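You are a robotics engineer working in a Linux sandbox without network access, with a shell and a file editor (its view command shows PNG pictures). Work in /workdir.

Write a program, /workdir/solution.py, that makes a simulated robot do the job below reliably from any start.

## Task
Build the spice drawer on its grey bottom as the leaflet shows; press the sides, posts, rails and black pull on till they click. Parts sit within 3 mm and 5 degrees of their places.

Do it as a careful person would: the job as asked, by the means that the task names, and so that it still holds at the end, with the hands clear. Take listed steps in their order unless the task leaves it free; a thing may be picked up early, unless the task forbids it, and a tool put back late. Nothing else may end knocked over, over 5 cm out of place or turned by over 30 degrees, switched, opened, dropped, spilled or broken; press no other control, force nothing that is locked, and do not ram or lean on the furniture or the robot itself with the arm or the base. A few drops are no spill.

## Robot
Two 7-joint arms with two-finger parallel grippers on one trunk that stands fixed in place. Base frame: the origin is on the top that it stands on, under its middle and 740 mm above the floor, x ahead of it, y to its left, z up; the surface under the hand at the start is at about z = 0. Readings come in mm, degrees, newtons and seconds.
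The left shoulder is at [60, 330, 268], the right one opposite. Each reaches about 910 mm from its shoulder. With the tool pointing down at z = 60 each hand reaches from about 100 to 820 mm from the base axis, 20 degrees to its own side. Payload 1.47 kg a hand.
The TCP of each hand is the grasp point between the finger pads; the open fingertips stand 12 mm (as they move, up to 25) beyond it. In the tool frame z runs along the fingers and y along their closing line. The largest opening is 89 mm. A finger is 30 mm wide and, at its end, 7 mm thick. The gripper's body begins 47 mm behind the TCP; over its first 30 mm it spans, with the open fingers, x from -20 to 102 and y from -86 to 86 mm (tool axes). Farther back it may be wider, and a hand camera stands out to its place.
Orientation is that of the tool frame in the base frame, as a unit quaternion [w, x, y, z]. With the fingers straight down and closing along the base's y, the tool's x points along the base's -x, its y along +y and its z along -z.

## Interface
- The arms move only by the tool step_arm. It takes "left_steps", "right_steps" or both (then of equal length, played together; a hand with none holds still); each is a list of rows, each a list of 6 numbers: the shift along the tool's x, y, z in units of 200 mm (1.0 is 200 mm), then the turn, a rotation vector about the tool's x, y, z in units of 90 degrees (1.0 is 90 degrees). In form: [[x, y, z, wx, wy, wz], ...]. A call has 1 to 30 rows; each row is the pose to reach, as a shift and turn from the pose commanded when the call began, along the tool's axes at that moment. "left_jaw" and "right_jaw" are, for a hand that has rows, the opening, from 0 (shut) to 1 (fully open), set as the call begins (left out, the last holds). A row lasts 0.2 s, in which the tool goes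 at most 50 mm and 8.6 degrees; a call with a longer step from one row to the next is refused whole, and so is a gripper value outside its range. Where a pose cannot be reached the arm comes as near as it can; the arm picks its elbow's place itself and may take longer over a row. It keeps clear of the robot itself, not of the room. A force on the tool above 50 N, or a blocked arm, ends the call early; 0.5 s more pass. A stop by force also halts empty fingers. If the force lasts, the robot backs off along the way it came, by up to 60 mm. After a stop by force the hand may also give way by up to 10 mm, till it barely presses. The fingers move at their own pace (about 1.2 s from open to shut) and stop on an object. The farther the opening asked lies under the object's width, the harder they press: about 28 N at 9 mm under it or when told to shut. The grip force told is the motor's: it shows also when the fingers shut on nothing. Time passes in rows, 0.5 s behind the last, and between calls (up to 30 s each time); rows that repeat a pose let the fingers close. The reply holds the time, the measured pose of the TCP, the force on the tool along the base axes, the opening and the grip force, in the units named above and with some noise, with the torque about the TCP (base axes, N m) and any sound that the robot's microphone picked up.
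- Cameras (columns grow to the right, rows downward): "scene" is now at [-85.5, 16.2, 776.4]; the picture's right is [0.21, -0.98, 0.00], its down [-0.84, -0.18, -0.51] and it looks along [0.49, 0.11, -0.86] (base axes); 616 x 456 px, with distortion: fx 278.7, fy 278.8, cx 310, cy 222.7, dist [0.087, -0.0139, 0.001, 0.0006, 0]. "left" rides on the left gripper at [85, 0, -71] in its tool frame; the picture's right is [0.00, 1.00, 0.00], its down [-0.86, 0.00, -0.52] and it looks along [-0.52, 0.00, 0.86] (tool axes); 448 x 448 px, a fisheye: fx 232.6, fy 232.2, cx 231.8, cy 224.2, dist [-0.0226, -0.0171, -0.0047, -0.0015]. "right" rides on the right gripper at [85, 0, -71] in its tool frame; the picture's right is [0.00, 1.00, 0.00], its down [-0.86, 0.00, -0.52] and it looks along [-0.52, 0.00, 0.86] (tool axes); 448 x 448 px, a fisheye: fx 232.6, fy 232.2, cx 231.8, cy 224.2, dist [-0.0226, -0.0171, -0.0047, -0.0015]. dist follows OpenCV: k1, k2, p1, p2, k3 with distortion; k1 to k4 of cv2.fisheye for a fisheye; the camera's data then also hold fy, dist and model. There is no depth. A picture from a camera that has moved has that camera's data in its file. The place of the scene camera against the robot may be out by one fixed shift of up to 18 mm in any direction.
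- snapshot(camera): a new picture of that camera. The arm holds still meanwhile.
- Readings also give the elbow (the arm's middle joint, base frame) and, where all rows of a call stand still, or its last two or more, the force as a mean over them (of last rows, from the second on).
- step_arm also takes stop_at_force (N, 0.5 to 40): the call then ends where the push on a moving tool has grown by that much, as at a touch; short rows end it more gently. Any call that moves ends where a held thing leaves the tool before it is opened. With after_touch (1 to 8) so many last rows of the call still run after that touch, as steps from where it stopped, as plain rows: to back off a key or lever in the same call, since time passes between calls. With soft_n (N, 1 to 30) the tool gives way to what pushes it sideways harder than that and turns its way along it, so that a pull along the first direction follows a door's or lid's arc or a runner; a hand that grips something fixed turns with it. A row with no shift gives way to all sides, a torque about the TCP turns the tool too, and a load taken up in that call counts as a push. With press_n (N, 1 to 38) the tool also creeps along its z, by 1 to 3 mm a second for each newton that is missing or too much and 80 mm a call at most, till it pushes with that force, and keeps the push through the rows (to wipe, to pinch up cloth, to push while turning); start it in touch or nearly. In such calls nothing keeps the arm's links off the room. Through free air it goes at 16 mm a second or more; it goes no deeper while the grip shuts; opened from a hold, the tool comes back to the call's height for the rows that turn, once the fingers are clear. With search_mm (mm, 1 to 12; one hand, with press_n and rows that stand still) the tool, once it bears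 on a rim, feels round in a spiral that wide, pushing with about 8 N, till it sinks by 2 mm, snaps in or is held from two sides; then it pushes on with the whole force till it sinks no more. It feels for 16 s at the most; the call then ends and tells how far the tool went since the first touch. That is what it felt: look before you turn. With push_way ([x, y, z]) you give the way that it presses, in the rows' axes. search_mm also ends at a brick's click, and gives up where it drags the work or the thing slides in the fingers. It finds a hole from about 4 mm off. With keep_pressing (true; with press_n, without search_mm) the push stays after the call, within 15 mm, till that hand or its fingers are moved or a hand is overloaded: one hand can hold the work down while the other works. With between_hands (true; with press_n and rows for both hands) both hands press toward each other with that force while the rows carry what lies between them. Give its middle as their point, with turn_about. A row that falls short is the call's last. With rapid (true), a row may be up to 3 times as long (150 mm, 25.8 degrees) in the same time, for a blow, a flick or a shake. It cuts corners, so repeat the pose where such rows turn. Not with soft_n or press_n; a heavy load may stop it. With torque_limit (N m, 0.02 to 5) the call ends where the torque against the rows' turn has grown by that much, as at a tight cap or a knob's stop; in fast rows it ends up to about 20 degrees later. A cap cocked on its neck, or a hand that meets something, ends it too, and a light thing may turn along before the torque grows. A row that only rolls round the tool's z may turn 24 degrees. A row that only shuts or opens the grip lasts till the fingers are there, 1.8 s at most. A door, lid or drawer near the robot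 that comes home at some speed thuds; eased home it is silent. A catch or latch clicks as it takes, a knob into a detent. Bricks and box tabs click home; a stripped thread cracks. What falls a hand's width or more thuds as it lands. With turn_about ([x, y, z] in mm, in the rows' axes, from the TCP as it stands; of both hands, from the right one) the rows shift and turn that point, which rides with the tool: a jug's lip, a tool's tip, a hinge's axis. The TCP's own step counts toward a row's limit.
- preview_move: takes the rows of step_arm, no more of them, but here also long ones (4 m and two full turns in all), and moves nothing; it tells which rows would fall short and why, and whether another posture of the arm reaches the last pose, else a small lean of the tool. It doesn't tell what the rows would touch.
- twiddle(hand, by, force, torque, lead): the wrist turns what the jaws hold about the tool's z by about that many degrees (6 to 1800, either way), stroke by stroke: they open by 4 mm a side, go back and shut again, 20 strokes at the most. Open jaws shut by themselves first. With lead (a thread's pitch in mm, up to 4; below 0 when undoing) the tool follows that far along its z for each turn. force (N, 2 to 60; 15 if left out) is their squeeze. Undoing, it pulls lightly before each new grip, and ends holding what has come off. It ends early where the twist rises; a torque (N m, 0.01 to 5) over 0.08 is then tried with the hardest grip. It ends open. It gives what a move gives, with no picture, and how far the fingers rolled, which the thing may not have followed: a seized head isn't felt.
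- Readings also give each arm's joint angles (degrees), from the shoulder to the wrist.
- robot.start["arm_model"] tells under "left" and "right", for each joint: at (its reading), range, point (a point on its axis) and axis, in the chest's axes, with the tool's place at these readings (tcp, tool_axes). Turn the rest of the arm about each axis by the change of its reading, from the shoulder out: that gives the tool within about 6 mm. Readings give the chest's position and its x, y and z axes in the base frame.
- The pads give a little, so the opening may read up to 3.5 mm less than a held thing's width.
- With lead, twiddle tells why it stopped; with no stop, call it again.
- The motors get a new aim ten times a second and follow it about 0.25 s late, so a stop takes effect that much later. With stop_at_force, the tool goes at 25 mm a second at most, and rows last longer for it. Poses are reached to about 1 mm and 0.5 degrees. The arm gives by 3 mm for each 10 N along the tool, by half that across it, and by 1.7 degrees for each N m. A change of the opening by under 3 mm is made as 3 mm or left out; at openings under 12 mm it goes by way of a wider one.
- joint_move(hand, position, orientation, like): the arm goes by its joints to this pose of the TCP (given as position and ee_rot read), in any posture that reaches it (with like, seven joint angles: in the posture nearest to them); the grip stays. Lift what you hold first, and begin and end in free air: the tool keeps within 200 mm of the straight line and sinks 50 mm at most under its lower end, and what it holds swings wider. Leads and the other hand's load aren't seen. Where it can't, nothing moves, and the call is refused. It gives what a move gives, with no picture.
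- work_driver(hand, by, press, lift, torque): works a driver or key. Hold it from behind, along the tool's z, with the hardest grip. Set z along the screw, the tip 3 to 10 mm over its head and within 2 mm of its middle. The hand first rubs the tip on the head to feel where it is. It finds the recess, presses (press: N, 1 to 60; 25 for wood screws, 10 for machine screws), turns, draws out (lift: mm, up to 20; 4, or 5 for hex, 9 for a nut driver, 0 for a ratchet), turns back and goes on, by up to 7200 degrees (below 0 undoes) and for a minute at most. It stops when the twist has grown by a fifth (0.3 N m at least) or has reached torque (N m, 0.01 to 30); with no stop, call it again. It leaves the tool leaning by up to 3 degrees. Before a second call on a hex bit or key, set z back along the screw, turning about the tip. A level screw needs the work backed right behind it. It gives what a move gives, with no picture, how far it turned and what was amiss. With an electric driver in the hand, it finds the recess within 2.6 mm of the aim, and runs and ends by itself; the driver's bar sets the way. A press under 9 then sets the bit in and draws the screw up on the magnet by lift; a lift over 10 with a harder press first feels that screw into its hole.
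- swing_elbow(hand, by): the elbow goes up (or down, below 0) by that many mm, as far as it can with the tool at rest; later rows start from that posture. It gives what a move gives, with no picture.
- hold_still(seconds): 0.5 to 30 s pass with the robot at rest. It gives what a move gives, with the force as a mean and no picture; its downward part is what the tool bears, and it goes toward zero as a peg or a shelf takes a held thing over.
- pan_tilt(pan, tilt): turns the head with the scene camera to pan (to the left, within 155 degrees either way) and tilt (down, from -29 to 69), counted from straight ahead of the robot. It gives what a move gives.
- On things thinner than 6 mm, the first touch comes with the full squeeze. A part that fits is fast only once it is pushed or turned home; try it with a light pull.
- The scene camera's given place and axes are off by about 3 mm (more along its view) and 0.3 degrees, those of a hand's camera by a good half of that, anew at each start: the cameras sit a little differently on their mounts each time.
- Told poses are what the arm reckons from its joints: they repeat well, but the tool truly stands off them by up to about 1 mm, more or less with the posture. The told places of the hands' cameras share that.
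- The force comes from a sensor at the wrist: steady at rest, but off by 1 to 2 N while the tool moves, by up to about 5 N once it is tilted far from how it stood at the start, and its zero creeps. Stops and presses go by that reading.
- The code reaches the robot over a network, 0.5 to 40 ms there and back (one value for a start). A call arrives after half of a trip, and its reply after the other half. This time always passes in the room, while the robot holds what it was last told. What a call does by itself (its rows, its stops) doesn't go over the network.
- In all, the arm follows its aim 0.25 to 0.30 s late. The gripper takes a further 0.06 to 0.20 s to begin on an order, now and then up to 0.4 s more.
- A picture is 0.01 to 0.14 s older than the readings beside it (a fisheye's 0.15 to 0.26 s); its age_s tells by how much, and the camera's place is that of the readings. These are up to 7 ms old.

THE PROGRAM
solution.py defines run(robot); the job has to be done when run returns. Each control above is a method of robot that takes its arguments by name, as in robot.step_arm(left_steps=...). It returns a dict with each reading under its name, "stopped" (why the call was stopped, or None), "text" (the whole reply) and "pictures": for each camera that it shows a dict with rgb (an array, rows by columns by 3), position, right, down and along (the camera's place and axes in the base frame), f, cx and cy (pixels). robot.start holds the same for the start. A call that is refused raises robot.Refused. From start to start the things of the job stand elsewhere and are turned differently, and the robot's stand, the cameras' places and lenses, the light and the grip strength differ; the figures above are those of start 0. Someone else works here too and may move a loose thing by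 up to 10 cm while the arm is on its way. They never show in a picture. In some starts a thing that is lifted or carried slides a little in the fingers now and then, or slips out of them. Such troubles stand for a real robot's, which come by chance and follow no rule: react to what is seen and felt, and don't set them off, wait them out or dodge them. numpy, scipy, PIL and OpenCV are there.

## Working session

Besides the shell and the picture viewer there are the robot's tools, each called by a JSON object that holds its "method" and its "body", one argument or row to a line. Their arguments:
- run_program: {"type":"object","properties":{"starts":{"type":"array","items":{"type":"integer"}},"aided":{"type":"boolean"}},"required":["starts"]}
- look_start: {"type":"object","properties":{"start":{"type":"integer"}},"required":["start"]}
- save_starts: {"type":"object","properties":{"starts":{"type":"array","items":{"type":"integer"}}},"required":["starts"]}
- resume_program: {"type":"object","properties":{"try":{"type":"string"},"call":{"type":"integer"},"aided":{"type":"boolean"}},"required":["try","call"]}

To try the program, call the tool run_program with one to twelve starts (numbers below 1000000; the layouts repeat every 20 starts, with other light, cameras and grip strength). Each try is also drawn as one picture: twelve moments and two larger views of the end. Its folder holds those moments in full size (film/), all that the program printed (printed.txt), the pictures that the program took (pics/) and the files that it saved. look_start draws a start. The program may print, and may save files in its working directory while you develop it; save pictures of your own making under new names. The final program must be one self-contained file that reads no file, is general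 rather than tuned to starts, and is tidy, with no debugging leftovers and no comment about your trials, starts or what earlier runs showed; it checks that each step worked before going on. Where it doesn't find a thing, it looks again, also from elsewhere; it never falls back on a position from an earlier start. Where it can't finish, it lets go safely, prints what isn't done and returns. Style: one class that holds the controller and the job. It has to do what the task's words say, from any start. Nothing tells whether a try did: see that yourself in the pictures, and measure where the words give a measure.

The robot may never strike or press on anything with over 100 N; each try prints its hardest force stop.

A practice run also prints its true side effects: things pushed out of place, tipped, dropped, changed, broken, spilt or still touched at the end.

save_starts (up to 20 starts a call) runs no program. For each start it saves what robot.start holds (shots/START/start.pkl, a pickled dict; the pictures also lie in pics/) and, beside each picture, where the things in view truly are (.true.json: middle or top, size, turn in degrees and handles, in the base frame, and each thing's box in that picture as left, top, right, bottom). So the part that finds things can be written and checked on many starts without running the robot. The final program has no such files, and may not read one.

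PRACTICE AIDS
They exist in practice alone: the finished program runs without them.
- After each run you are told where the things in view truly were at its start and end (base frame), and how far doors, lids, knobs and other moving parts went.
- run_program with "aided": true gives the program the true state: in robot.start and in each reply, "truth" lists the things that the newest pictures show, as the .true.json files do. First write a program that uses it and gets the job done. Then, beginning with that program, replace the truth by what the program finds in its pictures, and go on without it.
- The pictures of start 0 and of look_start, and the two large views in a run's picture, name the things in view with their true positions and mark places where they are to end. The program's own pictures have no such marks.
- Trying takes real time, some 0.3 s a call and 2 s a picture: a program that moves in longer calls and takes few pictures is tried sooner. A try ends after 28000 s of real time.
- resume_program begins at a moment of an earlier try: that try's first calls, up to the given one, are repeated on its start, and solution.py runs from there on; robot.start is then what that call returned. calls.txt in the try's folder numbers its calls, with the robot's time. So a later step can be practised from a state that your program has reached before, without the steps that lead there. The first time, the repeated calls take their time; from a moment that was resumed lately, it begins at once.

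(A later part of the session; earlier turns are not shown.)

```bash
cd /workdir && cat dev/sol.py
```

```text
"""Builds the spice drawer from its kit, in the leaflet's order.

Parts are found by fitting their outlines to the hand cameras' pictures, and go in by feel.
Lengths are in mm, angles in degrees, forces in N. A part's frame sits in the middle of its top
face with x along it; the drawer's frame is that of its bottom, x to the back and y to the left.
"""
import itertools
import math
from types import SimpleNamespace as Record

import cv2
import numpy as np
from numpy.linalg import inv, norm
from scipy.optimize import least_squares
from scipy.spatial.transform import Rotation


def pose(x=0.0, y=0.0, z=0.0, roll=0.0, pitch=0.0, yaw=0.0):
    T = np.eye(4)
    T[:3, :3] = Rotation.from_euler('xyz', [roll, pitch, yaw], degrees=True).as_matrix()
    T[:3, 3] = x, y, z
    return T


def figures(T):
    """The six numbers that pose() takes."""
    return np.r_[T[:3, 3], Rotation.from_matrix(T[:3, :3]).as_euler('xyz', degrees=True)]


def moved(T, points):
    return points @ T[:3, :3].T + T[:3, 3]


def raised(T, by):
    return pose(z=by) @ T


def at_height(T, z):
    return raised(T, z - T[2, 3])


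def turned(T, yaw):
    """T turned about the vertical through its own origin."""
    return pose(*T[:3, 3], yaw=yaw) @ pose(*-T[:3, 3]) @ T


def levelled(T):
    return pose(*figures(T) * [1, 1, 1, 0, 0, 1])


def line(A, B, step=49.0, turn=8.5):
    """Poses from A to B, at most step and turn apart."""
    spin = Rotation.from_matrix(A[:3, :3].T @ B[:3, :3]).as_rotvec()
    count = max(1, math.ceil(max(norm(B[:3, 3] - A[:3, 3]) / step, np.degrees(norm(spin)) / turn)))
    poses = []
    for share in np.arange(1, count + 1) / count:
        T = A + (B - A) * share
        T[:3, :3] = A[:3, :3] @ Rotation.from_rotvec(spin * share).as_matrix()
        poses.append(T)
    return poses


def stroke(a, b):
    """An edge, cut into short strokes of seven points each."""
    a, b = np.array(a, float), np.array(b, float)
    length = norm(b - a)
    trim = (b - a) * min(1 / length, 0.25)
    return np.linspace(a + trim, b - trim, 7 * math.ceil(length / 10)).reshape(-1, 7, 3)


def board(x0, x1, y0, y1, z=0.0, grooves=(), depth=0.0, height=0.0):
    """The edges of a board's top face and of the upright grooves (from, to) in its y0 face."""
    cuts = [c for a, b in grooves for c in ((a, y0, z), (a, y0 + depth, z), (b, y0 + depth, z), (b, y0, z))]
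    corners = [(x0, y0, z)] + cuts + [(x1, y0, z), (x1, y1, z), (x0, y1, z)]
    uprights = [stroke((x, y0, z), (x, y0, z - height)) for groove in grooves for x in groove if height]
    return [stroke(a, b) for a, b in zip(corners, corners[1:] + corners[:1])] + uprights


def ring(x, y, z, radius):
    angle = np.linspace(0, 2 * np.pi, 56, endpoint=False).reshape(8, 7)
    return [np.stack([x + radius * np.cos(angle), y + radius * np.sin(angle), z + 0 * angle], -1)]


def shape(edges, *boxes, mirror=1):
    """Edges to look for, and boxes (x0, x1, y0, y1, z0, z1) that hide what lies behind them."""
    flip = np.array([1, mirror, 1])
    return Record(strokes=np.concatenate(edges) * flip, boxes=np.sort(np.reshape(boxes, (-1, 3, 2)) * flip[:, None]))


SLOTS = [(x - 3.3, x + 3.3) for x in (-58.5, 0, 58.5)]
BOTTOM = shape(board(-130, 130, -131, 131) + [r for x in (-90, 60) for y in (-124, 124) for r in ring(x, y, 0, 3.2)],
               (-130, 130, -131, 131, -16, 0))
LEFT_SIDE, RIGHT_SIDE = (
    shape(board(-130, 130, -7, 7, 0, [(-121.2, -112.8), (111.7, 124.3)], 4) + ring(-85, 0, 0, 2.6) + ring(85, 0, 0, 2.6),
          (-130, 130, -7, 7, -56, 0), mirror=m) for m in (1, -1))
BACK = shape(board(-120.5, 120.5, -6, 6, 0, SLOTS, 3, 40), (-120.5, 120.5, -6, 6, -56, 0))
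FRONT = shape(board(-145, -60.5, -9, 9) + board(60.5, 145, -9, 9) + [stroke((-60, y, -2.5), (60, y, -2.5)) for y in (-9, 9)]
              + board(-120.5, 120.5, -26.7, -19.1, -39, SLOTS, 3, 40),
              (-145, 145, -9, 9, -103, -2.5), (-145, -60.5, -9, 9, -3, 0), (60.5, 145, -9, 9, -3, 0),
              (-120.5, 120.5, -26.7, -19.1, -95, -39))
OAK = shape([e for a, b in ((-115, -59.4), (-52.6, -3.4), (3.4, 52.6), (59.4, 115)) for e in board(a, b, -3, 3)],
            (-115, 115, -3, 3, -45, 0))
WALNUT = shape(board(-116.5, 116.5, -3, 3), (-116.5, 116.5, -3, 3, -45, 0))
POST = shape(ring(0, 0, 0, 2.25) + ring(0, 0, -7, 5) + [stroke((0, y, -8), (0, y, -32)) for y in (-5, 5)],
             (-3.5, 3.5, -3.5, 3.5, -32, -7))
RAIL = shape(board(-105, 105, -6, 6), (-105, 105, -6, 6, -13, 0))
PULL = shape(board(-60, 60, -19, 19), (-60, 60, -19, 19, -14.5, 0))

BOTTOM_TOP = 31.0
DOWN = pose(roll=180)
SIGN = {'left': 1, 'right': -1}
OTHER = {'left': 'right', 'right': 'left'}
SHOULDER = {hand: np.array([60, 330 * sign]) for hand, sign in SIGN.items()}
FULL_OPENING = 89.0
FINGERTIPS = 24.5
TRAVEL_HEIGHT = 185.0
SEARCH = [(along, across * reach) for reach, alongs in ((1.1, (0, 0.8, -0.8)), (1.7, (0.4, -0.4, 1.5, -1.5)))
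          for along, way in zip(alongs, (1, -1, 1, -1)) for across in (way, -way)]


def leaflet():
    """The parts in the order in which they go in.

    rack and seat are a part's places in the kit and in the drawer, both in the drawer's frame; grasp is
    the TCP's x and z on it; gates are the heights over its seat at which it has to find its way into
    something; guides are the parts that it goes into; clicks are the x at which it is pressed on.
    """
    parts = []

    def add(name, form, hand, rack, seat, width, grasp, gates, guides, clicks=()):
        parts.append(Record(name=name, shape=form, hand=hand, rack=pose(*rack), seat=seat, width=width, grasp=grasp,
                            gates=gates, guides=guides, clicks=clicks, place=None, done=False))

    add('left side', LEFT_SIDE, 'left', (-18, 190, 52), pose(0, 124, 56), 14, (0, 0), [9.5], ('bottom',), [0])
    add('right side', RIGHT_SIDE, 'right', (-18, -190, 52), pose(0, -124, 56), 14, (0, 0), [9.5], ('bottom',), [0])
    add('back', BACK, 'right', (-18, -352, 40), pose(118, 0, 56, yaw=-90), 12, (0, 0), [56], ('side',))
    add('front', FRONT, 'left', (-18, 438, 91), pose(-139.9, 0, 95, yaw=90), 18, (0, -2), [56], ('side',))
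    for n in range(3):
        add(f'oak divider {n + 1}', OAK, 'left', (-18, 232 + 40 * n, 29), pose(-0.4, 58.5 * (n - 1), 45),
            6, (0, 3), [56], ('back', 'front'))
    for n in range(3):
        add(f'walnut divider {n + 1}', WALNUT, 'right', (-18, -232 - 40 * n, 29), pose(55.6 - 56 * n, 0, 45, yaw=-90),
            6, (29, 3), [56, 22.5], ('oak', 'side'))
    for n, (hand, x, y) in enumerate((('right', 32, -405), ('right', 87, -405), ('left', 72, 365), ('left', 117, 365))):
        add(f'post {n + 1}', POST, hand, (x, y, 28), pose(170 * (n % 2) - 85, 124 * SIGN[hand], 88),
            10, (0, 0), [8], (f'{hand} side',), [0])
    for hand, y in (('left', 363), ('right', -452)):
        add(f'{hand} rail', RAIL, hand, (-68, y, 9), pose(0, 124 * SIGN[hand], 94),
            12, (0, 10), [7], (f'{hand} side',), [0, -70, 70])
    add('pull', PULL, 'right', (-88, -403, 8.3), pose(-146.9, 0, 95, yaw=-90), 38, (0, 9), [12], ('front',), [0])
    return parts


def project(view, points, eye=None):
    eye = view.eye if eye is None else eye
    q = (points - eye[:3, 3]) @ eye[:3, :3]
    radius = np.hypot(q[..., 0], q[..., 1]) + 1e-9
    angle = np.arctan2(radius, q[..., 2])
    bent = angle * np.polyval(view.lens, np.minimum(angle, 1.2) ** 2)
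    return q[..., :2] * (bent / radius)[..., None] * view.focal + view.centre


def in_sight(view, points, solids):
    """Which points lie in the picture with neither the gripper nor one of the solids before them."""
    uv = project(view, points)
    size = view.image.shape[0]
    free = (norm(uv - view.centre, axis=-1) < 0.482 * size) & (uv[..., 1] < 0.78 * size) & (uv[..., 0] < size - 5)
    for T, boxes in solids + [view.fingers]:
        start = moved(inv(T), points)[..., None, :]
        way = moved(inv(T), view.eye[:3, 3]) - start + 1e-9
        a, b = (boxes[..., 0] + 0.05 - start) / way, (boxes[..., 1] - 0.05 - start) / way
        enter, leave = np.minimum(a, b).max(-1), np.maximum(a, b).min(-1)
        free &= ~((enter < leave) & (leave > 0) & (enter < 1)).any(-1)
    return free


def colours(view, uv):
    flat = uv.reshape(-1, uv.shape[-2], 2).astype(np.float32)
    return cv2.remap(view.image, flat, None, cv2.INTER_CUBIC).reshape(*uv.shape[:-1], 3)


def sureness(slope, colour):
    """How surely a change of colour per pixel is an edge, from 0 to 1."""
    return slope ** 2 / (slope ** 2 + (2.5 + 0.025 * colour.mean(-1)) ** 2)


def edges_near(view, strokes, reach):
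    """For each stroke: its pixel and normal, and the offsets and weights of the edges along that normal."""
    uv = project(view, strokes)
    along = np.gradient(uv, axis=1)
    normal = along[..., ::-1] * [1, -1] / (norm(along, axis=-1, keepdims=True) + 1e-9)
    steps = np.arange(-2 * reach - 2, 2 * reach + 3) / 2
    profile = colours(view, uv[:, :, None] + normal[:, :, None] * steps[:, None]).mean(1)
    slope = norm(profile[:, 2:] - profile[:, :-2], axis=-1)
    a, b, c = slope[:, :-2], slope[:, 1:-1], slope[:, 2:]
    peak = (b > a) & (b >= c)
    offset = steps[2:-2] + np.where(peak, (c - a) / (4 * (2 * b - a - c) + 1e-9), 0)
    return uv[:, 3], normal[:, 3], offset, peak * sureness(b, profile[:, 2:-2])


def fit(view, strokes, T, span, slack, solids):
    """The pose near T that lays the strokes on the picture's edges, and the share of them that are there.

    For each of the six figures of a pose, span is how far to search and slack how far it is apt to be off.
    """
    slack = np.array(slack) + 1e-9
    strokes = strokes[in_sight(view, moved(T, strokes[:, ::3]), solids).all(1)]
    if len(strokes) < 5:
        return Record(pose=T, score=0.0)

    def rates(q, normal):
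        uv = [project(view, moved(T @ pose(*q + d), strokes[:, 3])) for d in np.eye(7, 6) / 10]
        return 10 * ((uv[:6] - uv[6]) * normal).sum(-1).T

    q = np.zeros(6)
    if any(span):
        J = rates(q, edges_near(view, moved(T, strokes), 1)[1])
        reach = int(min(45, np.abs(J * span).sum(1).max() + 3))
        offset, weight = edges_near(view, moved(T, strokes), reach)[2:]
        bins = np.arange(-2 * reach, 2 * reach + 1) / 2
        counts = np.minimum(np.ceil(np.percentile(np.abs(J), 97, axis=0) * span), 18).astype(int)
        grid = np.array(list(itertools.product(*[np.linspace(-s, s, 2 * n + 1) if n else [0] for s, n in zip(span, counts)])))
        total = -0.5 * ((grid / slack) ** 2).sum(1)
        for j, o, w in zip(J, offset, weight):
            total += np.interp(grid @ j, bins, (w * np.exp(-(bins[:, None] - o) ** 2 / 1.6)).max(1), 0, 0)
        q = grid[total.argmax()]
    for width in (1.2, 0.8, 0.6, 0.5):
        uv, normal, offset, weight = edges_near(view, moved(T @ pose(*q), strokes), 3)
        best = np.arange(len(uv)), (weight * np.exp(-offset ** 2 / 3)).argmax(1)
        offset, weight = offset[best], weight[best]
        J, step = rates(q, normal) * slack, np.zeros(6)
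        for _ in range(4):
            trust = weight / (1 + ((offset - J @ step) / width) ** 2) ** 2 / 0.5 ** 2
            step = np.linalg.solve((J.T * trust) @ J + np.eye(6), (J.T * trust) @ offset - q / slack)
        q = q + step * slack
    hits = weight * np.exp(-(offset - J @ step) ** 2 / 1.5)
    return Record(pose=T @ pose(*q), score=hits.mean(), hits=hits, strokes=strokes, trust=trust, normal=normal,
                  seen=uv + normal * offset[:, None])


def sweep(view, form, T, reach, yaws, cell):
    """Level poses within reach of T at which the picture shows something like the form's top, best first."""
    strokes = form.strokes[np.abs(form.strokes[..., 2]).max(1) < 3]
    inner = int(reach / cell)
    outer = inner + int(norm(strokes, axis=-1).max() / cell) + 2
    x, y = np.mgrid[-outer:outer + 1, -outer:outer + 1] * cell
    plane = np.stack([x, y, 0 * x], -1) + T[:3, 3]
    flat = cv2.GaussianBlur(colours(view, project(view, plane)), (0, 0), 0.8)
    free = in_sight(view, plane, [])
    dx, dy = np.gradient(flat, axis=(0, 1))
    maps = [free * sureness(0.6 * norm(dx * math.sin(a) - dy * math.cos(a), axis=-1), flat) for a in np.arange(12) * np.pi / 12]
    found = []
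    for yaw in yaws:
        turn = turned(T, yaw)[:3, :3]
        total = 0
        for points in strokes @ turn.T:
            way = points[-1] - points[0]
            i, j = np.rint(points[3, :2] / cell).astype(int) + outer - inner
            total = total + maps[round(math.atan2(way[1], way[0]) * 12 / np.pi) % 12][i:i + 2 * inner + 1, j:j + 2 * inner + 1]
        for i, j in np.argwhere((total == cv2.dilate(total, np.ones((5, 5)))) & (total > 0.8 * total.max())):
            found.append((total[i, j], pose((i - inner) * cell, (j - inner) * cell) @ turned(T, yaw)))
    return [T for _, T in sorted(found, key=lambda item: -item[0])[:8]]


class DrawerBuilder:
    """Drives the two arms and builds the drawer. A step that cannot be done raises RuntimeError."""

    def __init__(self, robot):
        self.robot = robot
        self.reply = robot.start
        self.aim = {}
        self.mount = {hand: np.eye(4) for hand in SIGN}
        self.sightings = {hand: [] for hand in SIGN}
        self.parts = leaflet()
        self.drawer = None
        self.held = None
        self.rest = np.zeros(6)
        self.clicks = 0
        self.sprung = 0

    # Moving

    def measured(self, hand):
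        T = pose(*self.reply[f'{hand}_position'])
        T[:3, :3] = Rotation.from_quat(np.roll(self.reply[f'{hand}_ee_rot'], -1)).as_matrix()
        return T

    def tool(self, hand):
        """The tool's pose: where it is read to be, turned as it was told."""
        return pose(*self.measured(hand)[:3, 3] - self.aim[hand][:3, 3]) @ self.aim[hand]

    def load(self, hand):
        """Force and torque on the tool, less what they were at rest."""
        force = self.reply.get(f'{hand}_mean force', self.reply[f'{hand}_force'])
        return np.r_[force, self.reply[f'{hand}_torque']] - self.rest

    def tare(self, hand):
        self.rest = self.rest + self.load(hand)

    def take(self, reply):
        """Keeps a reply and its sounds: a joint that springs open pops, and snaps again as it closes."""
        self.reply = reply
        sounds = str(reply.get('heard', ''))
        self.sprung += sounds.count('pop') - sounds.count('snap')
        self.clicks += max(0, -self.sprung)
        self.sprung = max(0, self.sprung)

    def play(self, paths, jaws=None, **options):
        """Takes each hand along its poses; tells whether the way was gone to its end."""
        length = max(map(len, paths.values()))
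        for start in range(0, length, 30):
            call = {f'{hand}_jaw': min(1.0, opening / FULL_OPENING) for hand, opening in (jaws or {}).items()}
            for hand, path in paths.items():
                poses = (path + path[-1:] * length)[start:min(start + 30, length)]
                steps = [inv(self.aim[hand]) @ T for T in poses]
< truncated lines 317-384 >
...       places = [(part, view.tool @ inv(part.grip) if part is self.held else self.drawer @ part.seat if part.done else part.place)
                  for part in self.parts if part is not but]
        return [(T, part.shape.boxes) for part, T in places]

    def find_bottom(self):
        for hand, x, y in (('left', 330, 100), ('right', 330, -130), ('left', 330, 330), ('left', 440, 60), ('right', 330, -360)):
            self.travel(hand, pose(x, y, 270) @ DOWN, FULL_OPENING)
            view = self.look(hand)
            fits = [fit(view, BOTTOM.strokes, T, (5, 5, 0, 0, 0, 2), (8, 8, 4, 0.3, 0.3, 3), [])
                    for T in sweep(view, BOTTOM, pose(x + 20, y, BOTTOM_TOP), 240, range(-30, 31, 3), 3.0)]
            best = max(fits, key=lambda f: f.score)
            if best.score > 0.7 and len(best.strokes) > 0.6 * len(BOTTOM.strokes):
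                self.drawer = at_height(levelled(best.pose), BOTTOM_TOP)
                return
        raise RuntimeError('the grey bottom is not to be seen')

    def calibrate(self, hand):
        """Finds how the camera sits on the hand, by looking at the bottom from two heights and both ways round."""
        self.travel(hand, self.drawer @ pose(z=200) @ DOWN, FULL_OPENING)
        views = [self.look(hand)]
        for yaw in (-90, 90):
            low = self.drawer @ pose(z=120) @ DOWN
            self.go(hand, low, turned(low, yaw), turn=23, hold=2)
            views.append(self.look(hand))
        self.go(hand, low, turn=23)
        for reach in (7, 0):
            fits = [fit(view, BOTTOM.strokes, self.drawer, (reach, reach, reach / 2, 0, 0, 0), (5, 5, 4, 0.3, 0.3, 1), []) for view in views]
            self.sightings[hand] = [(view, f, self.drawer, False) for view, f in zip(views, fits) if f.score > 0.5]
            if len(self.sightings[hand]) < len(views):
                raise RuntimeError(f'the {hand} camera does not make out the bottom')
            self.drawer = self.drawer @ self.solve_mount(hand)

    def solve_mount(self, hand):
        """Sets the camera's mount to what explains its sightings best; returns the bottom's shift that goes with it."""
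        def misses(x):
            errors = [x[:6] * [0.3, 0.3, 0.3, 8, 8, 8], x[9:]]
            for view, f, T, in_hand in self.sightings[hand]:
                T = T @ (pose(x[9], 0, x[10]) if in_hand else pose(x[6], x[7], yaw=x[8]))
                uv = project(view, moved(T, f.strokes[:, 3]), view.told @ pose(*x[:6]))
                errors.append(((uv - f.seen) * f.normal).sum(1) * np.sqrt(f.trust))
            return np.concatenate(errors)

        x = least_squares(misses, np.zeros(11), loss='soft_l1').x
        self.mount[hand] = pose(*x[:6])
        for view, *_ in self.sightings[hand]:
            view.eye = view.told @ self.mount[hand]
        return pose(x[6], x[7], yaw=x[8])

    def built(self, names=('',)):
        """The edges of the bottom and of the parts that are in, as far as their names match."""
        pieces = [('bottom', BOTTOM.strokes)] + [(p.name, moved(p.seat, p.shape.strokes)) for p in self.parts if p.done]
        return np.concatenate([strokes for name, strokes in pieces if any(n in name for n in names)])

    def see_drawer(self, view, part):
        """Measures the drawer anew, and most closely the parts that the given one goes into."""
        solids = self.solids(view)
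        whole = fit(view, self.built(), self.drawer, (3, 3, 0, 0, 0, 0.6), (2, 2, 0.6, 0.05, 0.05, 0.4), solids)
        if whole.score < 0.5:
            return None
        self.drawer = at_height(levelled(whole.pose), BOTTOM_TOP)
        close = fit(view, self.built(part.guides), whole.pose, [0] * 6, (0.4, 0.4, 0.1, 0, 0, 0.08), solids)
        return levelled((close if close.score > 0.5 else whole).pose @ part.seat)

    def see_held(self, view, part, reach):
        return fit(view, part.shape.strokes, view.tool @ inv(part.grip), (reach, 1.5, 0, 0, 0, 0),
                   (1.5, 0.7, 0.3, 0, 0.1, 0.2), self.solids(view))

    def locate(self, part):
        """Looks for a part where it should be, then from other sides and all around."""
        for x, y, z, yaw in ((0, 0, 70, 8), (-25, 0, 95, -12), (20, 0, 140, 15)):
            over = turned(pose(x, y, z) @ part.place @ part.grip, yaw)
            self.travel(part.hand, over, part.width + (16 if z < 100 else FULL_OPENING))
            view = self.look(part.hand)
            spin = 0 if part.shape is POST else 1
            guesses = [part.place] if z < 100 else sweep(view, part.shape, part.place, 110, range(-30 * spin, 31 * spin + 1, 2), 1.5)
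            best = max((fit(view, part.shape.strokes, T, (5, 3, 0, 0, 0, spin), (3, 2, 0.5, 0, 0, spin),
                            self.solids(view, part) + [(T, part.shape.boxes)]) for T in guesses), key=lambda f: f.score)
            if best.score > 0.6:
                part.place = levelled(best.pose)
                return
        raise RuntimeError(f'the {part.name} is not to be found')

    # Handling

    def choose_grip(self, part):
        """The tool's pose on the part: upright, or leaning where the arm would else be folded too tightly."""
        def room(T):
            return norm((T[:3, 3] - 247 * T[:3, 2])[:2] - SHOULDER[part.hand])

        grips = [pose(part.grasp[0], 0, part.grasp[1] + 0.26 * abs(lean), pitch=lean) @ DOWN for lean in (0, 8, -8, 15, -15)]
        return max(grips, key=lambda G: min(228, room(part.place @ G), room(self.drawer @ part.seat @ G)))

    def pick(self, part):
        hand = part.hand
        part.grip = self.choose_grip(part)
        self.locate(part)
        T = part.place @ part.grip
        self.go(hand, raised(T, 27), jaws={hand: part.width + 16})
        if not self.go(hand, T, step=5, stop_at_force=8):
            self.go(hand, raised(T, 40))
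            return False
        self.set_jaw(hand, 0)
        if abs(self.reply[f'{hand}_width'] - part.width) > 2.5:
            self.set_jaw(hand, part.width + 16)
            self.go(hand, raised(T, 40))
            return False
        slip = figures(inv(part.place) @ pose(*self.tool(hand)[:3, 3] - T[:3, 3]) @ part.place)
        part.grip = pose(slip[0], 0, slip[2]) @ part.grip
        self.held = part
        return True

    def holding(self, part):
        return abs(self.reply[f'{part.hand}_width'] - part.width) < 2.5

    def present(self, part):
        """Carries the part over its seat and looks; returns the tool's pose with the part seated."""
        hand = part.hand
        self.go(hand, raised(self.aim[hand], 16), step=8)
        before = self.see_held(self.look(hand), part, 2)
        before.grip = inv(before.pose) @ self.tool(hand)
        depth = -part.shape.boxes[:, 2].min() + 10
        tops = [(self.drawer @ p.seat)[2, 3] for p in self.parts if p.done]
        height = max(tops + [BOTTOM_TOP + 56]) + 5 + depth + part.grip[2, 3]
        aside = 20 if part.seat[1, 3] < -100 or part.shape is FRONT else -20
        for shift, rise, yaw in ((aside, 16, 6), (-aside / 2, 45, -8), (aside, 80, 12)):
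            T = turned(raised(self.drawer @ part.seat @ pose(y=shift) @ part.grip, part.gates[0] + rise), yaw)
            self.travel(hand, T, height=height)
            height = 0
            if not self.holding(part):
                return None
            view = self.look(hand)
            now = self.see_held(view, part, 2)
            if len(self.sightings[hand]) == 3 and now.score > 0.6:
                self.sightings[hand].append((view, now, view.tool @ inv(part.grip), True))
                self.solve_mount(hand)
            seat = self.see_drawer(view, part)
            if seat is not None:
                return seat @ part.grip
        raise RuntimeError('the drawer is not to be made out')

    def feel_through(self, part, seated, gate):
        """Lowers the part in small steps past a gate and feels around where it bears.

        Returns the seated pose as corrected by what was felt, or None if the way in was not found.
        """
        hand = part.hand
        frame = (seated @ inv(part.grip))[:3, :3]
        search = iter(SEARCH)
        shift, height, free_steps, first_touch = np.zeros(3), gate + 1.6, 0, None
        blocked = False
        while free_steps < 2 or height > gate - 3.4:
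            if blocked:
                first_touch = height if first_touch is None else first_touch
                spot = next(search, None)
                if spot is None or first_touch - height > 3:
                    return None
                shift, free_steps = frame @ np.r_[spot, 0], 0
            else:
                height, free_steps = height - 1.3, free_steps + 1
            self.go(hand, pose(*shift) @ raised(seated, height), step=1.4 if blocked else 5)
            load = self.load(hand)
            blocked = load[2] + 8 * abs(load[3:] @ frame[:, 1]) > 2.2 and load[2] > 0.6
            if blocked:
                free_steps = 0
            elif norm(load[:2]) > 1.2:
                shift[:2] += 0.22 * load[:2]
        return pose(*shift) @ seated

    def insert(self, part, seated):
        """Brings the part down to just over its seat; returns the seated pose, or None if it does not go."""
        hand = part.hand
        self.go(hand, raised(seated, part.gates[0] + 12), raised(seated, part.gates[0] + 5), hold=2)
        self.tare(hand)
        for gate, below in zip(part.gates, part.gates[1:] + [0]):
            seated = self.feel_through(part, seated, gate)
            for _ in range(3):
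                if seated is None or gate < 13 or self.go(hand, raised(seated, below + 2.5), step=5, stop_at_force=6):
                    break
                seated = self.feel_through(part, seated, self.tool(hand)[2, 3] - seated[2, 3] + 1)
            else:
                return None
            if seated is None:
                return None
        return seated

    def press(self, hand, T, limit, clicks=math.inf):
        """Presses down at T, harder and harder, till the force is at limit, the clicks are heard or the grip slips.

        The arm gives outward as it presses, so it is aimed inward by as much. It ends pressing lightly.
        """
        inward = SHOULDER[hand] - T[:2, 3]
        inward *= 0.19 / norm(inward)
        trim, force, depth = np.zeros(2), 0.0, -0.5
        while force < limit - 1 and self.clicks < clicks:
            more = min(6.0, limit - force)
            depth += more / 1.9
            if not self.go(hand, pose(*inward * (force + more) + trim, -depth) @ T, step=1.7):
                break
            load = self.load(hand)
            if depth > 6 and load[2] < force + 0.2 * more - 0.5 or depth > limit / 1.6 + 6:
                break
            trim, force = trim + 0.08 * load[:2], max(load[2], 0.0)
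        height = self.tool(hand)[2, 3]
        self.go(hand, pose(*inward * 4 + trim / 2) @ at_height(T, height - 2), step=4)
        return height - T[2, 3]

    def push_home(self, part, seat):
        """Presses a part on with the shut fingertips, which take more force than the grip does."""
        hand, wanted = part.hand, self.clicks + 1
        lean = pose(*-part.grip[:3, 3]) @ part.grip
        tips = pose(z=FINGERTIPS + 15 * abs(lean[2, 0])) @ lean
        self.go(hand, raised(self.aim[hand], 32))
        self.set_jaw(hand, 0)
        for x in part.clicks:
            T = seat @ pose(x, 7 if part.shape is PULL else 0) @ tips
            self.go(hand, raised(T, 10), raised(T, 4), hold=2)
            self.tare(hand)
            self.press(hand, T, 45, wanted)
            self.go(hand, raised(T, 10))
            if self.clicks >= wanted:
                return True
        return False

    def check(self, part):
        """Looks whether the part sits where it belongs."""
        for rise, yaw in ((75, 8), (110, -10)):
            self.go(part.hand, raised(self.aim[part.hand], 30),
                    turned(raised(self.drawer @ part.seat @ part.grip, rise), yaw), hold=2)
            view = self.look(part.hand)
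            seat = self.see_drawer(view, part)
            if seat is not None:
                f = fit(view, part.shape.strokes, seat, (2, 2, 0, 0, 0, 0), (1.5, 1.5, 1, 0, 0.5, 0.4), self.solids(view))
                if f.score > 0.5 and norm(f.pose[:3, 3] - seat[:3, 3]) < 3:
                    return True
        return False

    def put_back(self):
        """Sets the held part down where it was taken from and lets go."""
        part, hand = self.held, self.held.hand
        T = part.place @ part.grip
        self.go(hand, at_height(self.aim[hand], (self.drawer @ part.seat @ part.grip)[2, 3] + part.gates[0] + 15), step=10)
        self.travel(hand, raised(T, 25), height=TRAVEL_HEIGHT + 15)
        self.go(hand, raised(T, -1), step=3, stop_at_force=5)
        self.set_jaw(hand, part.width + 16)
        self.held = None
        self.go(hand, raised(self.aim[hand], 40))

    def fit_part(self, part):
        hand = part.hand
        for _ in range(4):
            if not self.pick(part):
                continue
            seated = self.present(part)
            if seated is None:
                self.held = None
                continue
            for _ in range(2):
                clicks = self.clicks + 1
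                found = self.insert(part, seated)
                if found is not None:
                    break
                self.go(hand, at_height(self.aim[hand], seated[2, 3] + part.gates[0] + 12), step=8)
            if found is None:
                self.put_back()
                continue
            self.press(hand, found, *((25, clicks) if part.clicks else (5,)))
            self.set_jaw(hand, part.width + 14)
            self.held = None
            if part.clicks and self.clicks < clicks and not self.push_home(part, found @ inv(part.grip)):
                raise RuntimeError(f'the {part.name} does not click')
            part.done = True
            if not self.check(part):
                part.done = False
                raise RuntimeError(f'the {part.name} does not sit right')
            print(f'{part.name}: in')
            return
        raise RuntimeError(f'the {part.name} does not go in')

    def build(self):
        for hand in SIGN:
            self.unwind(hand, self.parking(hand))
        self.find_bottom()
        for hand in ('right', 'left'):
            self.calibrate(hand)
        for part in self.parts:
            part.place = self.drawer @ part.rack
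        for part in self.parts:
            self.fit_part(part)

    def run(self):
        try:
            self.build()
        except (RuntimeError, self.robot.Refused) as trouble:
            print(f'Stopped: {trouble}.')
            if self.held:
                self.put_back()
        self.play({hand: self.way_home(hand) for hand in self.aim})
        missing = [part.name for part in self.parts if not part.done]
        print('Not done: ' + ', '.join(missing) if missing else 'The drawer is built.')


def run(robot):
    DrawerBuilder(robot).run()
```

```bash
cd /workdir && cat dev/rec.py; ls; ls dev; ls -d */ 
```

```text
# ---- development only
import pickle, sys, time
np.set_printoptions(precision=2, suppress=True, linewidth=170)
_LOG = open('dev.txt', 'w')
def say(*a): print(*a, file=_LOG, flush=True)
class Rec:
    def __init__(s, r): s.r = r; s.start = r.start; s.Refused = r.Refused; s.f = open('rec.pkl', 'wb'); pickle.dump(r.start, s.f); s.n = 0
    def __getattr__(s, name):
        def call(**kw):
            out = getattr(s.r, name)(**kw); s.n += 1
            pickle.dump((name, kw, out), s.f); s.f.flush()
            if out.get('heard'): say('      heard', out['heard'], out.get('time_s'))
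            if out.get('stopped'): say('      STOP', out['stopped'])
            if 'out of reach' in out.get('text', ''): say('      SHORT', [l for l in out['text'].split('\n') if 'out of reach' in l])
            return out
        return call
_fit = fit
def fit(view, strokes, T, span, slack, solids):
    f = _fit(view, strokes, T, span, slack, solids)
    who = sys._getframe(1).f_code.co_name
    if who not in ('<listcomp>',): say('   fit', who, figures(inv(T) @ f.pose), '%.2f' % f.score, len(getattr(f, 'hits', ())))
    return f
class Dev(DrawerBuilder):
    def go(s, hand, *a, **k):
        ok = super().go(hand, *a, **k)
        fr = sys._getframe(1); who = fr.f_code.co_name; l = fr.f_locals
        err = s.tool(hand)[:3, 3] - s.aim[hand][:3, 3]
        if who == 'feel_through': say('     #%d feel h %.1f' % (s.robot.n, l['height'] - l['gate']), l['shift'][:2], 'err', err, s.load(hand), 'B' if l['blocked'] else '')
        if who in ('press', 'insert'): say('     #%d' % s.robot.n, who, 'z %.1f' % (s.tool(hand)[2, 3] - (l['T'] if who == 'press' else l['seated'])[2, 3]), 'err', err, s.load(hand))
        return ok
    def fit_part(s, part):
        say(part.name, s.reply['time_s'], '#%d' % s.robot.n); super().fit_part(part)
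        if STOP_AFTER == part.name: raise RuntimeError('dev stop')
    def solve_mount(s, hand):
        r = super().solve_mount(hand); say('   mount', hand, figures(s.mount[hand]), figures(s.drawer @ r)); return r
    def present(s, part):
        r = super().present(part); say('   joints', np.round(s.reply[part.hand + '_joint angles'])); return r
STOP_AFTER = None
def run(robot):
    Dev(Rec(robot)).run()
dev
pics
runs
shots
solution.py
start0
v
aided.py
aided2.py
aided3.py
ba.py
base.py
cal0.npy
cam.py
data.py
e1.py
e2.py
e3.py
e4.py
e5.py
e6.py
kin.py
rec.py
sol.py
t1.py
t2.py
t3.py
t4.py
vis.py
dev/
pics/
runs/
shots/
start0/
v/
```

```bash
cd /workdir && sed -n 305,392p dev/sol.py; ls runs; ls runs/012*; cat dev/aided3.py | head -150
```

```text
        self.clicks += max(0, -self.sprung)
        self.sprung = max(0, self.sprung)

    def play(self, paths, jaws=None, **options):
        """Takes each hand along its poses; tells whether the way was gone to its end."""
        length = max(map(len, paths.values()))
        for start in range(0, length, 30):
            call = {f'{hand}_jaw': min(1.0, opening / FULL_OPENING) for hand, opening in (jaws or {}).items()}
            for hand, path in paths.items():
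                poses = (path + path[-1:] * length)[start:min(start + 30, length)]
                steps = [inv(self.aim[hand]) @ T for T in poses]
                call[f'{hand}_steps'] = [np.r_[T[:3, 3] / 200, Rotation.from_matrix(T[:3, :3]).as_rotvec(degrees=True) / 90].tolist()
                                         for T in steps]
                self.aim[hand] = poses[-1]
            self.take(self.robot.step_arm(**call, **options))
            if self.reply['stopped']:
                self.aim.update({hand: self.measured(hand) for hand in paths})
                return False
        return 'out of reach' not in self.reply['text']

    def route(self, hand, *goals, step=49.0, turn=8.5, hold=0):
        ends = (self.aim[hand],) + goals
        return [T for A, B in zip(ends, goals) for T in line(A, B, step, turn)] + [ends[-1]] * hold

    def go(self, hand, *goals, step=49.0, turn=8.5, hold=0, **options):
        return self.play({hand: self.route(hand, *goals, step=step, turn=turn, hold=hold)}, **options)

    def set_jaw(self, hand, opening):
        self.go(hand, hold=1, jaws={hand: opening})

    def unwind(self, hand, T):
        """Brings the arm to T in its plain posture, elbow up."""
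        way = T[:2, 3] - SHOULDER[hand]
        azimuth = math.degrees(math.atan2(-SIGN[hand] * way[1], way[0]))
        roll = azimuth + SIGN[hand] * math.degrees(math.atan2(T[1, 0], T[0, 0]))
        self.take(self.robot.joint_move(hand=hand, position=T[:3, 3].tolist(), like=[azimuth, -25, 0, 140, 0, 65, roll],
                                        orientation=np.roll(Rotation.from_matrix(T[:3, :3]).as_quat(), 1).tolist()))
        self.aim[hand] = self.measured(hand) if self.reply['stopped'] else T

    def parking(self, hand):
        middle = 0 if self.drawer is None else self.drawer[1, 3]
        return pose(340, SIGN[hand] * max(420, SIGN[hand] * middle + 380), 280) @ DOWN

    def way_home(self, hand):
        return self.route(hand, at_height(self.aim[hand], max(TRAVEL_HEIGHT, self.aim[hand][2, 3])), self.parking(hand))

    def travel(self, hand, T, opening=None, height=TRAVEL_HEIGHT, lift=()):
        """Goes up to height, over and down to T, while the other hand gets out of the way."""
        other = OTHER[hand]
        if abs(self.aim[other][1, 3] - T[1, 3]) < 250 or self.aim[other][2, 3] < 100:
            self.play({other: self.way_home(other)})
        over = at_height(T, max(height, T[2, 3]))
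        paths = {hand: self.route(hand, *lift, at_height(self.aim[hand], max(height, self.aim[hand][2, 3])), over, T, hold=2)}
        if norm(self.aim[other][:3, 3] - self.parking(other)[:3, 3]) > 30:
            paths[other] = self.way_home(other)
        if self.play(paths, None if opening is None else {hand: opening}):
            return
        self.aim[hand] = self.measured(hand) if self.reply['stopped'] else self.aim[hand]
        self.unwind(hand, raised(over, 50))
        if not self.go(hand, T, hold=2):
            raise RuntimeError(f'the {hand} hand cannot get to its place')

    # Seeing

    def look(self, hand):
        picture = self.robot.snapshot(camera=hand)['pictures'][hand]
        eye = pose(*picture['position'])
        eye[:3, :3] = Rotation.from_matrix(np.transpose([picture[k] for k in ('right', 'down', 'along')])).as_matrix()
        pad = self.reply[f'{hand}_width'] / 2
        fingers = [(-x, x, side * (pad + 0.3), side * y, z0, z1) for side in (1, -1)
                   for x, y, z0, z1 in ((17, pad + 10, -40, 26), (19, pad + 19, -47, 8), (21, 86, -60, -22))]
        return Record(image=cv2.GaussianBlur(np.float32(picture['rgb']), (0, 0), 0.6), told=eye, eye=eye @ self.mount[hand],
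                      focal=np.array([picture['f'], picture['fy']]), centre=np.array([picture['cx'], picture['cy']]),
                      lens=np.r_[picture['dist'][::-1], 1], tool=self.tool(hand),
                      fingers=(self.tool(hand), np.sort(np.reshape(fingers, (-1, 3, 2)))))

    def solids(self, view, but=None):
        """Where the parts are, as far as they can hide something."""
        places = [(part, view.tool @ inv(part.grip) if part is self.held else self.drawer @ part.seat if part.done else part.place)
                  for part in self.parts if part is not but]
        return [(T, part.shape.boxes) for part, T in places]

    def find_bottom(self):
        for hand, x, y in (('left', 330, 100), ('right', 330, -130), ('left', 330, 330), ('left', 440, 60), ('right', 330, -360)):
            self.travel(hand, pose(x, y, 270) @ DOWN, FULL_OPENING)
            view = self.look(hand)
            fits = [fit(view, BOTTOM.strokes, T, (5, 5, 0, 0, 0, 2), (8, 8, 4, 0.3, 0.3, 3), [])
                    for T in sweep(view, BOTTOM, pose(x + 20, y, BOTTOM_TOP), 240, range(-30, 31, 3), 3.0)]
002_start1
003_start0
004_start0
005_start0
006_start0
007_start0
008_start0
009_start0
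010_start12
010_start13
010_start2
010_start4
011_start12
011_start13
012_start13
calls.txt
film
film.png
log.json
pics
printed.txt
solution.py
import json
import math
import numpy as np
from scipy.spatial.transform import Rotation

def pose(x=0, y=0, z=0, yaw=0, pitch=0):
    T = np.eye(4); T[:3, :3] = Rotation.from_euler('ZY', [yaw, pitch], degrees=True).as_matrix(); T[:3, 3] = x, y, z
    return T
TD = np.diag([1.0, -1.0, -1.0, 1.0])
def up(T, dz): return pose(z=dz) @ T
def at(T, z): return up(T, z - T[2, 3])
SG = {'left': 1, 'right': -1}
OT = {'left': 'right', 'right': 'left'}
inv = np.linalg.inv

class Job:
    def __init__(s, robot):
        s.r = robot; s.last = robot.start
        s.cmd = {}; s.heard = []
    def pos(s, h): return np.array(s.last[h + '_position'])
    def force(s, h): return np.array(s.last.get(h + '_mean force', s.last[h + '_force']))
    def line(s, A, B, speed=49, turn=8.5):
        rv = Rotation.from_matrix(A[:3, :3].T @ B[:3, :3]).as_rotvec()
        n = max(1, math.ceil(max(np.linalg.norm(B[:3, 3] - A[:3, 3]) / speed, np.degrees(np.linalg.norm(rv)) / turn)))
        out = []
        for i in range(1, n + 1):
            T = np.eye(4); T[:3, :3] = A[:3, :3] @ Rotation.from_rotvec(rv * i / n).as_matrix(); T[:3, 3] = A[:3, 3] + (B[:3, 3] - A[:3, 3]) * i / n
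            out.append(T)
        return out
    def play(s, paths, jaws={}, **kw):
        n = max(map(len, paths.values()))
        paths = {h: p + p[-1:] * (n - len(p)) for h, p in paths.items()}
        for i in range(0, n, 30):
            a = {}
            for h, p in paths.items():
                I = inv(s.cmd[h])
                a[h + '_steps'] = [[float(v) for v in np.r_[(I @ T)[:3, 3] / 200, Rotation.from_matrix((I @ T)[:3, :3]).as_rotvec() / (np.pi / 2)]] for T in p[i:i + 30]]
                if jaws.get(h) is not None: a[h + '_jaw'] = jaws[h] / 89
                s.cmd[h] = p[i:i + 30][-1]
            s.last = s.r.step_arm(**a, **kw)
            if 'heard' in s.last: print('   heard', s.last['heard'], s.last['time_s']); s.heard.append(s.last['heard'])
            if s.last['stopped']:
                print('   STOP', s.last['stopped'], s.last['text'])
                for h in paths: s.cmd[h] = s.meas(h)
                return
            if 'short' in s.last['text']: print('   SHORT', [l for l in s.last['text'].split('\n') if 'short' in l])
    def path(s, h, *ways, speed=49, hold=0, turn=8.5):
        Ts = []; A = s.cmd[h]
        for B in ways: Ts += s.line(A, B, speed, turn); A = B
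        return Ts + [A] * hold
    def go(s, h, *ways, speed=49, hold=0, jaw=None, turn=8.5, **kw):
        s.play({h: s.path(h, *ways, speed=speed, hold=hold, turn=turn)}, {h: jaw}, **kw)
    def meas(s, h):
        q = s.last[h + '_ee_rot']; T = np.eye(4); T[:3, :3] = Rotation.from_quat(q[1:] + q[:1]).as_matrix(); T[:3, 3] = s.pos(h); return T
    def rep(s, h, t):
        print('  ', t, np.round(s.pos(h) - s.cmd[h][:3, 3], 1), 'z', s.pos(h)[2], np.round(s.force(h), 1), s.last[h + '_torque'], s.last[h + '_width'], np.round(s.last[h + '_joint angles']).astype(int) if t in ('grip', 'hover', 'park') else '')
    def snap(s, h, tag, name=None, near=None):
        r = s.r.snapshot(camera=h)
        s.log.append(dict(tag=tag, hand=h, part=s.part, t=s.last['time_s'], cam={k: (v.tolist() if hasattr(v, 'tolist') else v) for k, v in r['pictures'][h].items() if k != 'rgb'}, tcp=s.last.get(h + '_position'), cmd=s.cmd[h].tolist() if h in s.cmd else None, width=s.last.get(h + '_width'), truth=r['truth'], near=None if near is None else near.tolist(), K=s.K.tolist()))
        json.dump(s.log, open('log.json', 'w'))
        if name:
            c = [t for t in r['truth'] if name in t['name']]
            if c:
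                t = min(c, key=lambda t: np.linalg.norm(np.array(t['centre'][:2]) - near[:2, 3]))
                print('   truth', tag, np.round(np.array(t['centre'][:2]) - near[:2, 3], 1), round(t['foot_top_z'][1] - near[2, 3], 1), t['yaw'], t['tilt'])
                return t
    def parked(s, h):
        return pose(340, SG[h] * max(400, SG[h] * s.B[1, 3] + 380), 250) @ TD
    def travel(s, h, *ways, jaw=None):
        o = OT[h]; p = {h: s.path(h, *ways, hold=2)}
        if not np.allclose(s.cmd[o], s.parked(o)):
            p[o] = s.path(o, at(s.cmd[o], max(200, s.cmd[o][2, 3])), s.parked(o))
        s.play(p, {h: jaw})
    def room(s, h, T):
        W = T[:3, 3] - 247 * T[:3, 2] - [60, 330 * SG[h], 268]
        return np.hypot(W[0], W[1])
    def press(s, h, Q, limit, snaps=1):
        v = np.array([60, 330 * SG[h]]) - Q[:2, 3]; v /= np.linalg.norm(v)
        off = np.zeros(2); d = 2
        while True:
            s.go(h, pose(*off, -d) @ Q, speed=2, hold=2); s.rep(h, 'press')
            f = s.force(h) - s.f0
            if sum(str(x).count('snap') for x in s.heard) >= snaps or f[2] > limit or d > 4 + limit / 2.6: return
            d += 2; off += .3 * v + .1 * f[:2]
    def fit(s, name, h, src, dst, g, w, depth, snap=0, gap=16):
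        print(name, s.last['time_s']); s.part += 1
        for pitch in (0, 8, -8, 15, -15):
            G = pose(g[0], 0, g[2] + 15 * abs(math.sin(math.radians(pitch))), 0, pitch) @ TD
            if min(s.room(h, src @ G), s.room(h, dst @ G)) > 228: break
        if pitch: print('   pitch', pitch)
        P = src @ G
        s.travel(h, at(s.cmd[h], max(190, s.cmd[h][2, 3])), at(P, 190), up(P, 70), jaw=w + gap)
        t = s.snap(h, 'rack', name, src)
        if t and np.hypot(*(np.array(t['centre'][:2]) - src[:2, 3])) > 1.9 and name != 'front':
            print('MOVED', t); s.snap('scene', 'moved'); raise SystemError
        s.play({h: s.line(s.cmd[h], up(P, 30), 40) + s.line(up(P, 30), P, 15) + [P]})
        s.go(h, P, jaw=0); s.rep(h, 'grip')
        G = inv(src) @ pose(*(s.pos(h) - P[:3, 3])) @ P
        Q = dst @ G
        H = max(P[2, 3] + 85, Q[2, 3] + depth + 25) + (30 if name in ('post', 'rail', 'pull') else 0)
        s.play({h: s.line(P, up(P, 16), 8) + s.line(up(P, 16), at(P, H)) + s.line(at(P, H), at(Q, H)) + s.line(at(Q, H), up(Q, depth + 15)) + [up(Q, depth + 15)] * 3}); s.rep(h, 'hover')
        s.f0 = f0 = s.force(h)
        held = pose(*(s.pos(h) - Q[:3, 3])) @ dst
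        t = s.snap(h, 'hover', name, held)
        if s.last[h + '_width'] < w - 3:
            print('LOST'); s.go(h, at(s.cmd[h], 260), hold=2); s.snap(h, 'lost'); s.go(h, s.parked(h)); s.snap('scene', 'lost'); raise SystemError
        if t and (t['tilt'] > 1 or abs(t['foot_top_z'][1] - held[2, 3]) > 2 or np.hypot(*(np.array(t['centre'][:2]) - held[:2, 3])) > 1.9 and name != 'front'):
            print('SLID', t); raise SystemError
        d = depth - 3
        s.play({h: [up(Q, depth + v) for v in (8, 3, 1, -1, -3, -3, -3)]}); s.rep(h, 'enter')
        if s.force(h)[2] - f0[2] > 3:
            for k in range(1, 4):
                sp = [pose(.6 * k * math.cos(a), .6 * k * math.sin(a)) @ up(Q, d) for a in np.arange(8) * np.pi / 4]
                s.play({h: sp + [up(Q, d)] * 3}); s.rep(h, 'spiral %d' % k)
                if s.force(h)[2] - f0[2] < 2: break
            else:
                print('FAILED'); s.snap(h, 'failed', name, dst); raise SystemError
        s.heard.clear()
        s.go(h, up(Q, 2), speed=8, hold=0); s.rep(h, 'in')
        s.press(h, Q, 19 if snap else -9, snap or 9)
        s.go(h, at(Q, s.pos(h)[2]))
        s.go(h, s.cmd[h], jaw=w + gap)
        if snap and not s.heard or name == 'rail':
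            s.go(h, up(Q, 35), speed=20)
            s.go(h, s.cmd[h], jaw=0)
            for x in ((-85, 85) if name == 'rail' else (0,)):
                s.heard.clear()
                T = dst @ pose(x, 0, 24.5) @ TD
                if s.room(h, T) < 228: continue
                s.go(h, up(T, 12), up(T, 3), hold=2); s.rep(h, 'tips')
                s.press(h, T, 36)
                s.go(h, up(T, 12))
        s.go(h, up(Q, 80), speed=30, hold=2)
        s.snap(h, 'done', name, dst)
    def run(s):
        s.log = []; s.part = -1
        t = [t for t in s.r.start['truth'] if t['name'] == 'left drawer side'][0]['centre']
        s.K = K = pose(t[0], t[1] - 190, 0)
        s.B = B = K @ pose(18, 0, 31)
        for h in ('right', 'left'):
            T = pose(340, SG[h] * 420, 300) @ TD
            s.last = s.r.joint_move(hand=h, position=list(T[:3, 3]), orientation=[0, 1, 0, 0], like=[-18, -30, 0, 135, 0, 75, -18])
            s.cmd[h] = T; s.rep(h, 'park'); print(s.last['time_s'], s.last[h + '_ee_rot'])
        print(s.last['text'])
        s.snap('scene', 'kit')
        for h in ('right', 'left'):
            s.travel(h, B @ pose(0, 0, 200) @ TD, jaw=89); s.snap(h, 'cal')
            s.go(h, B @ pose(0, 0, 120) @ TD)
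            for y in (-90, 0, 90):
                s.go(h, B @ pose(0, 0, 120, y) @ TD, hold=3, turn=23); s.snap(h, 'cal')
```

View /workdir/start0/pics/000_scene.png

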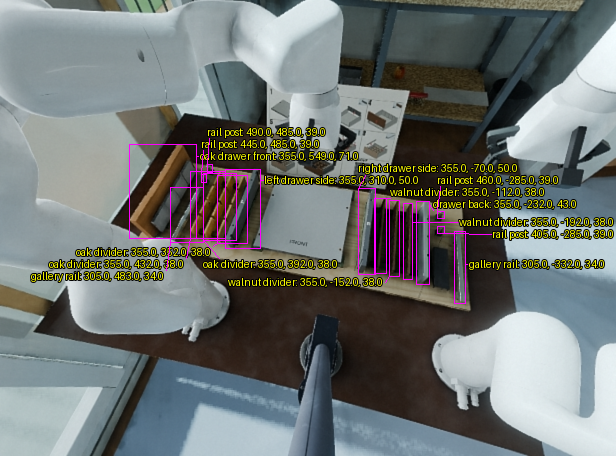

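```bash
cd /workdir && sed -i 's/if best.score > 0.7 and len(best.strokes)/if best.score > 0.82 and len(best.strokes)/' dev/sol.py && cat dev/sol.py dev/rec.py > solution.py && python -c "import ast;ast.parse(open('solution.py').read())"
```

```text
(no output)
```

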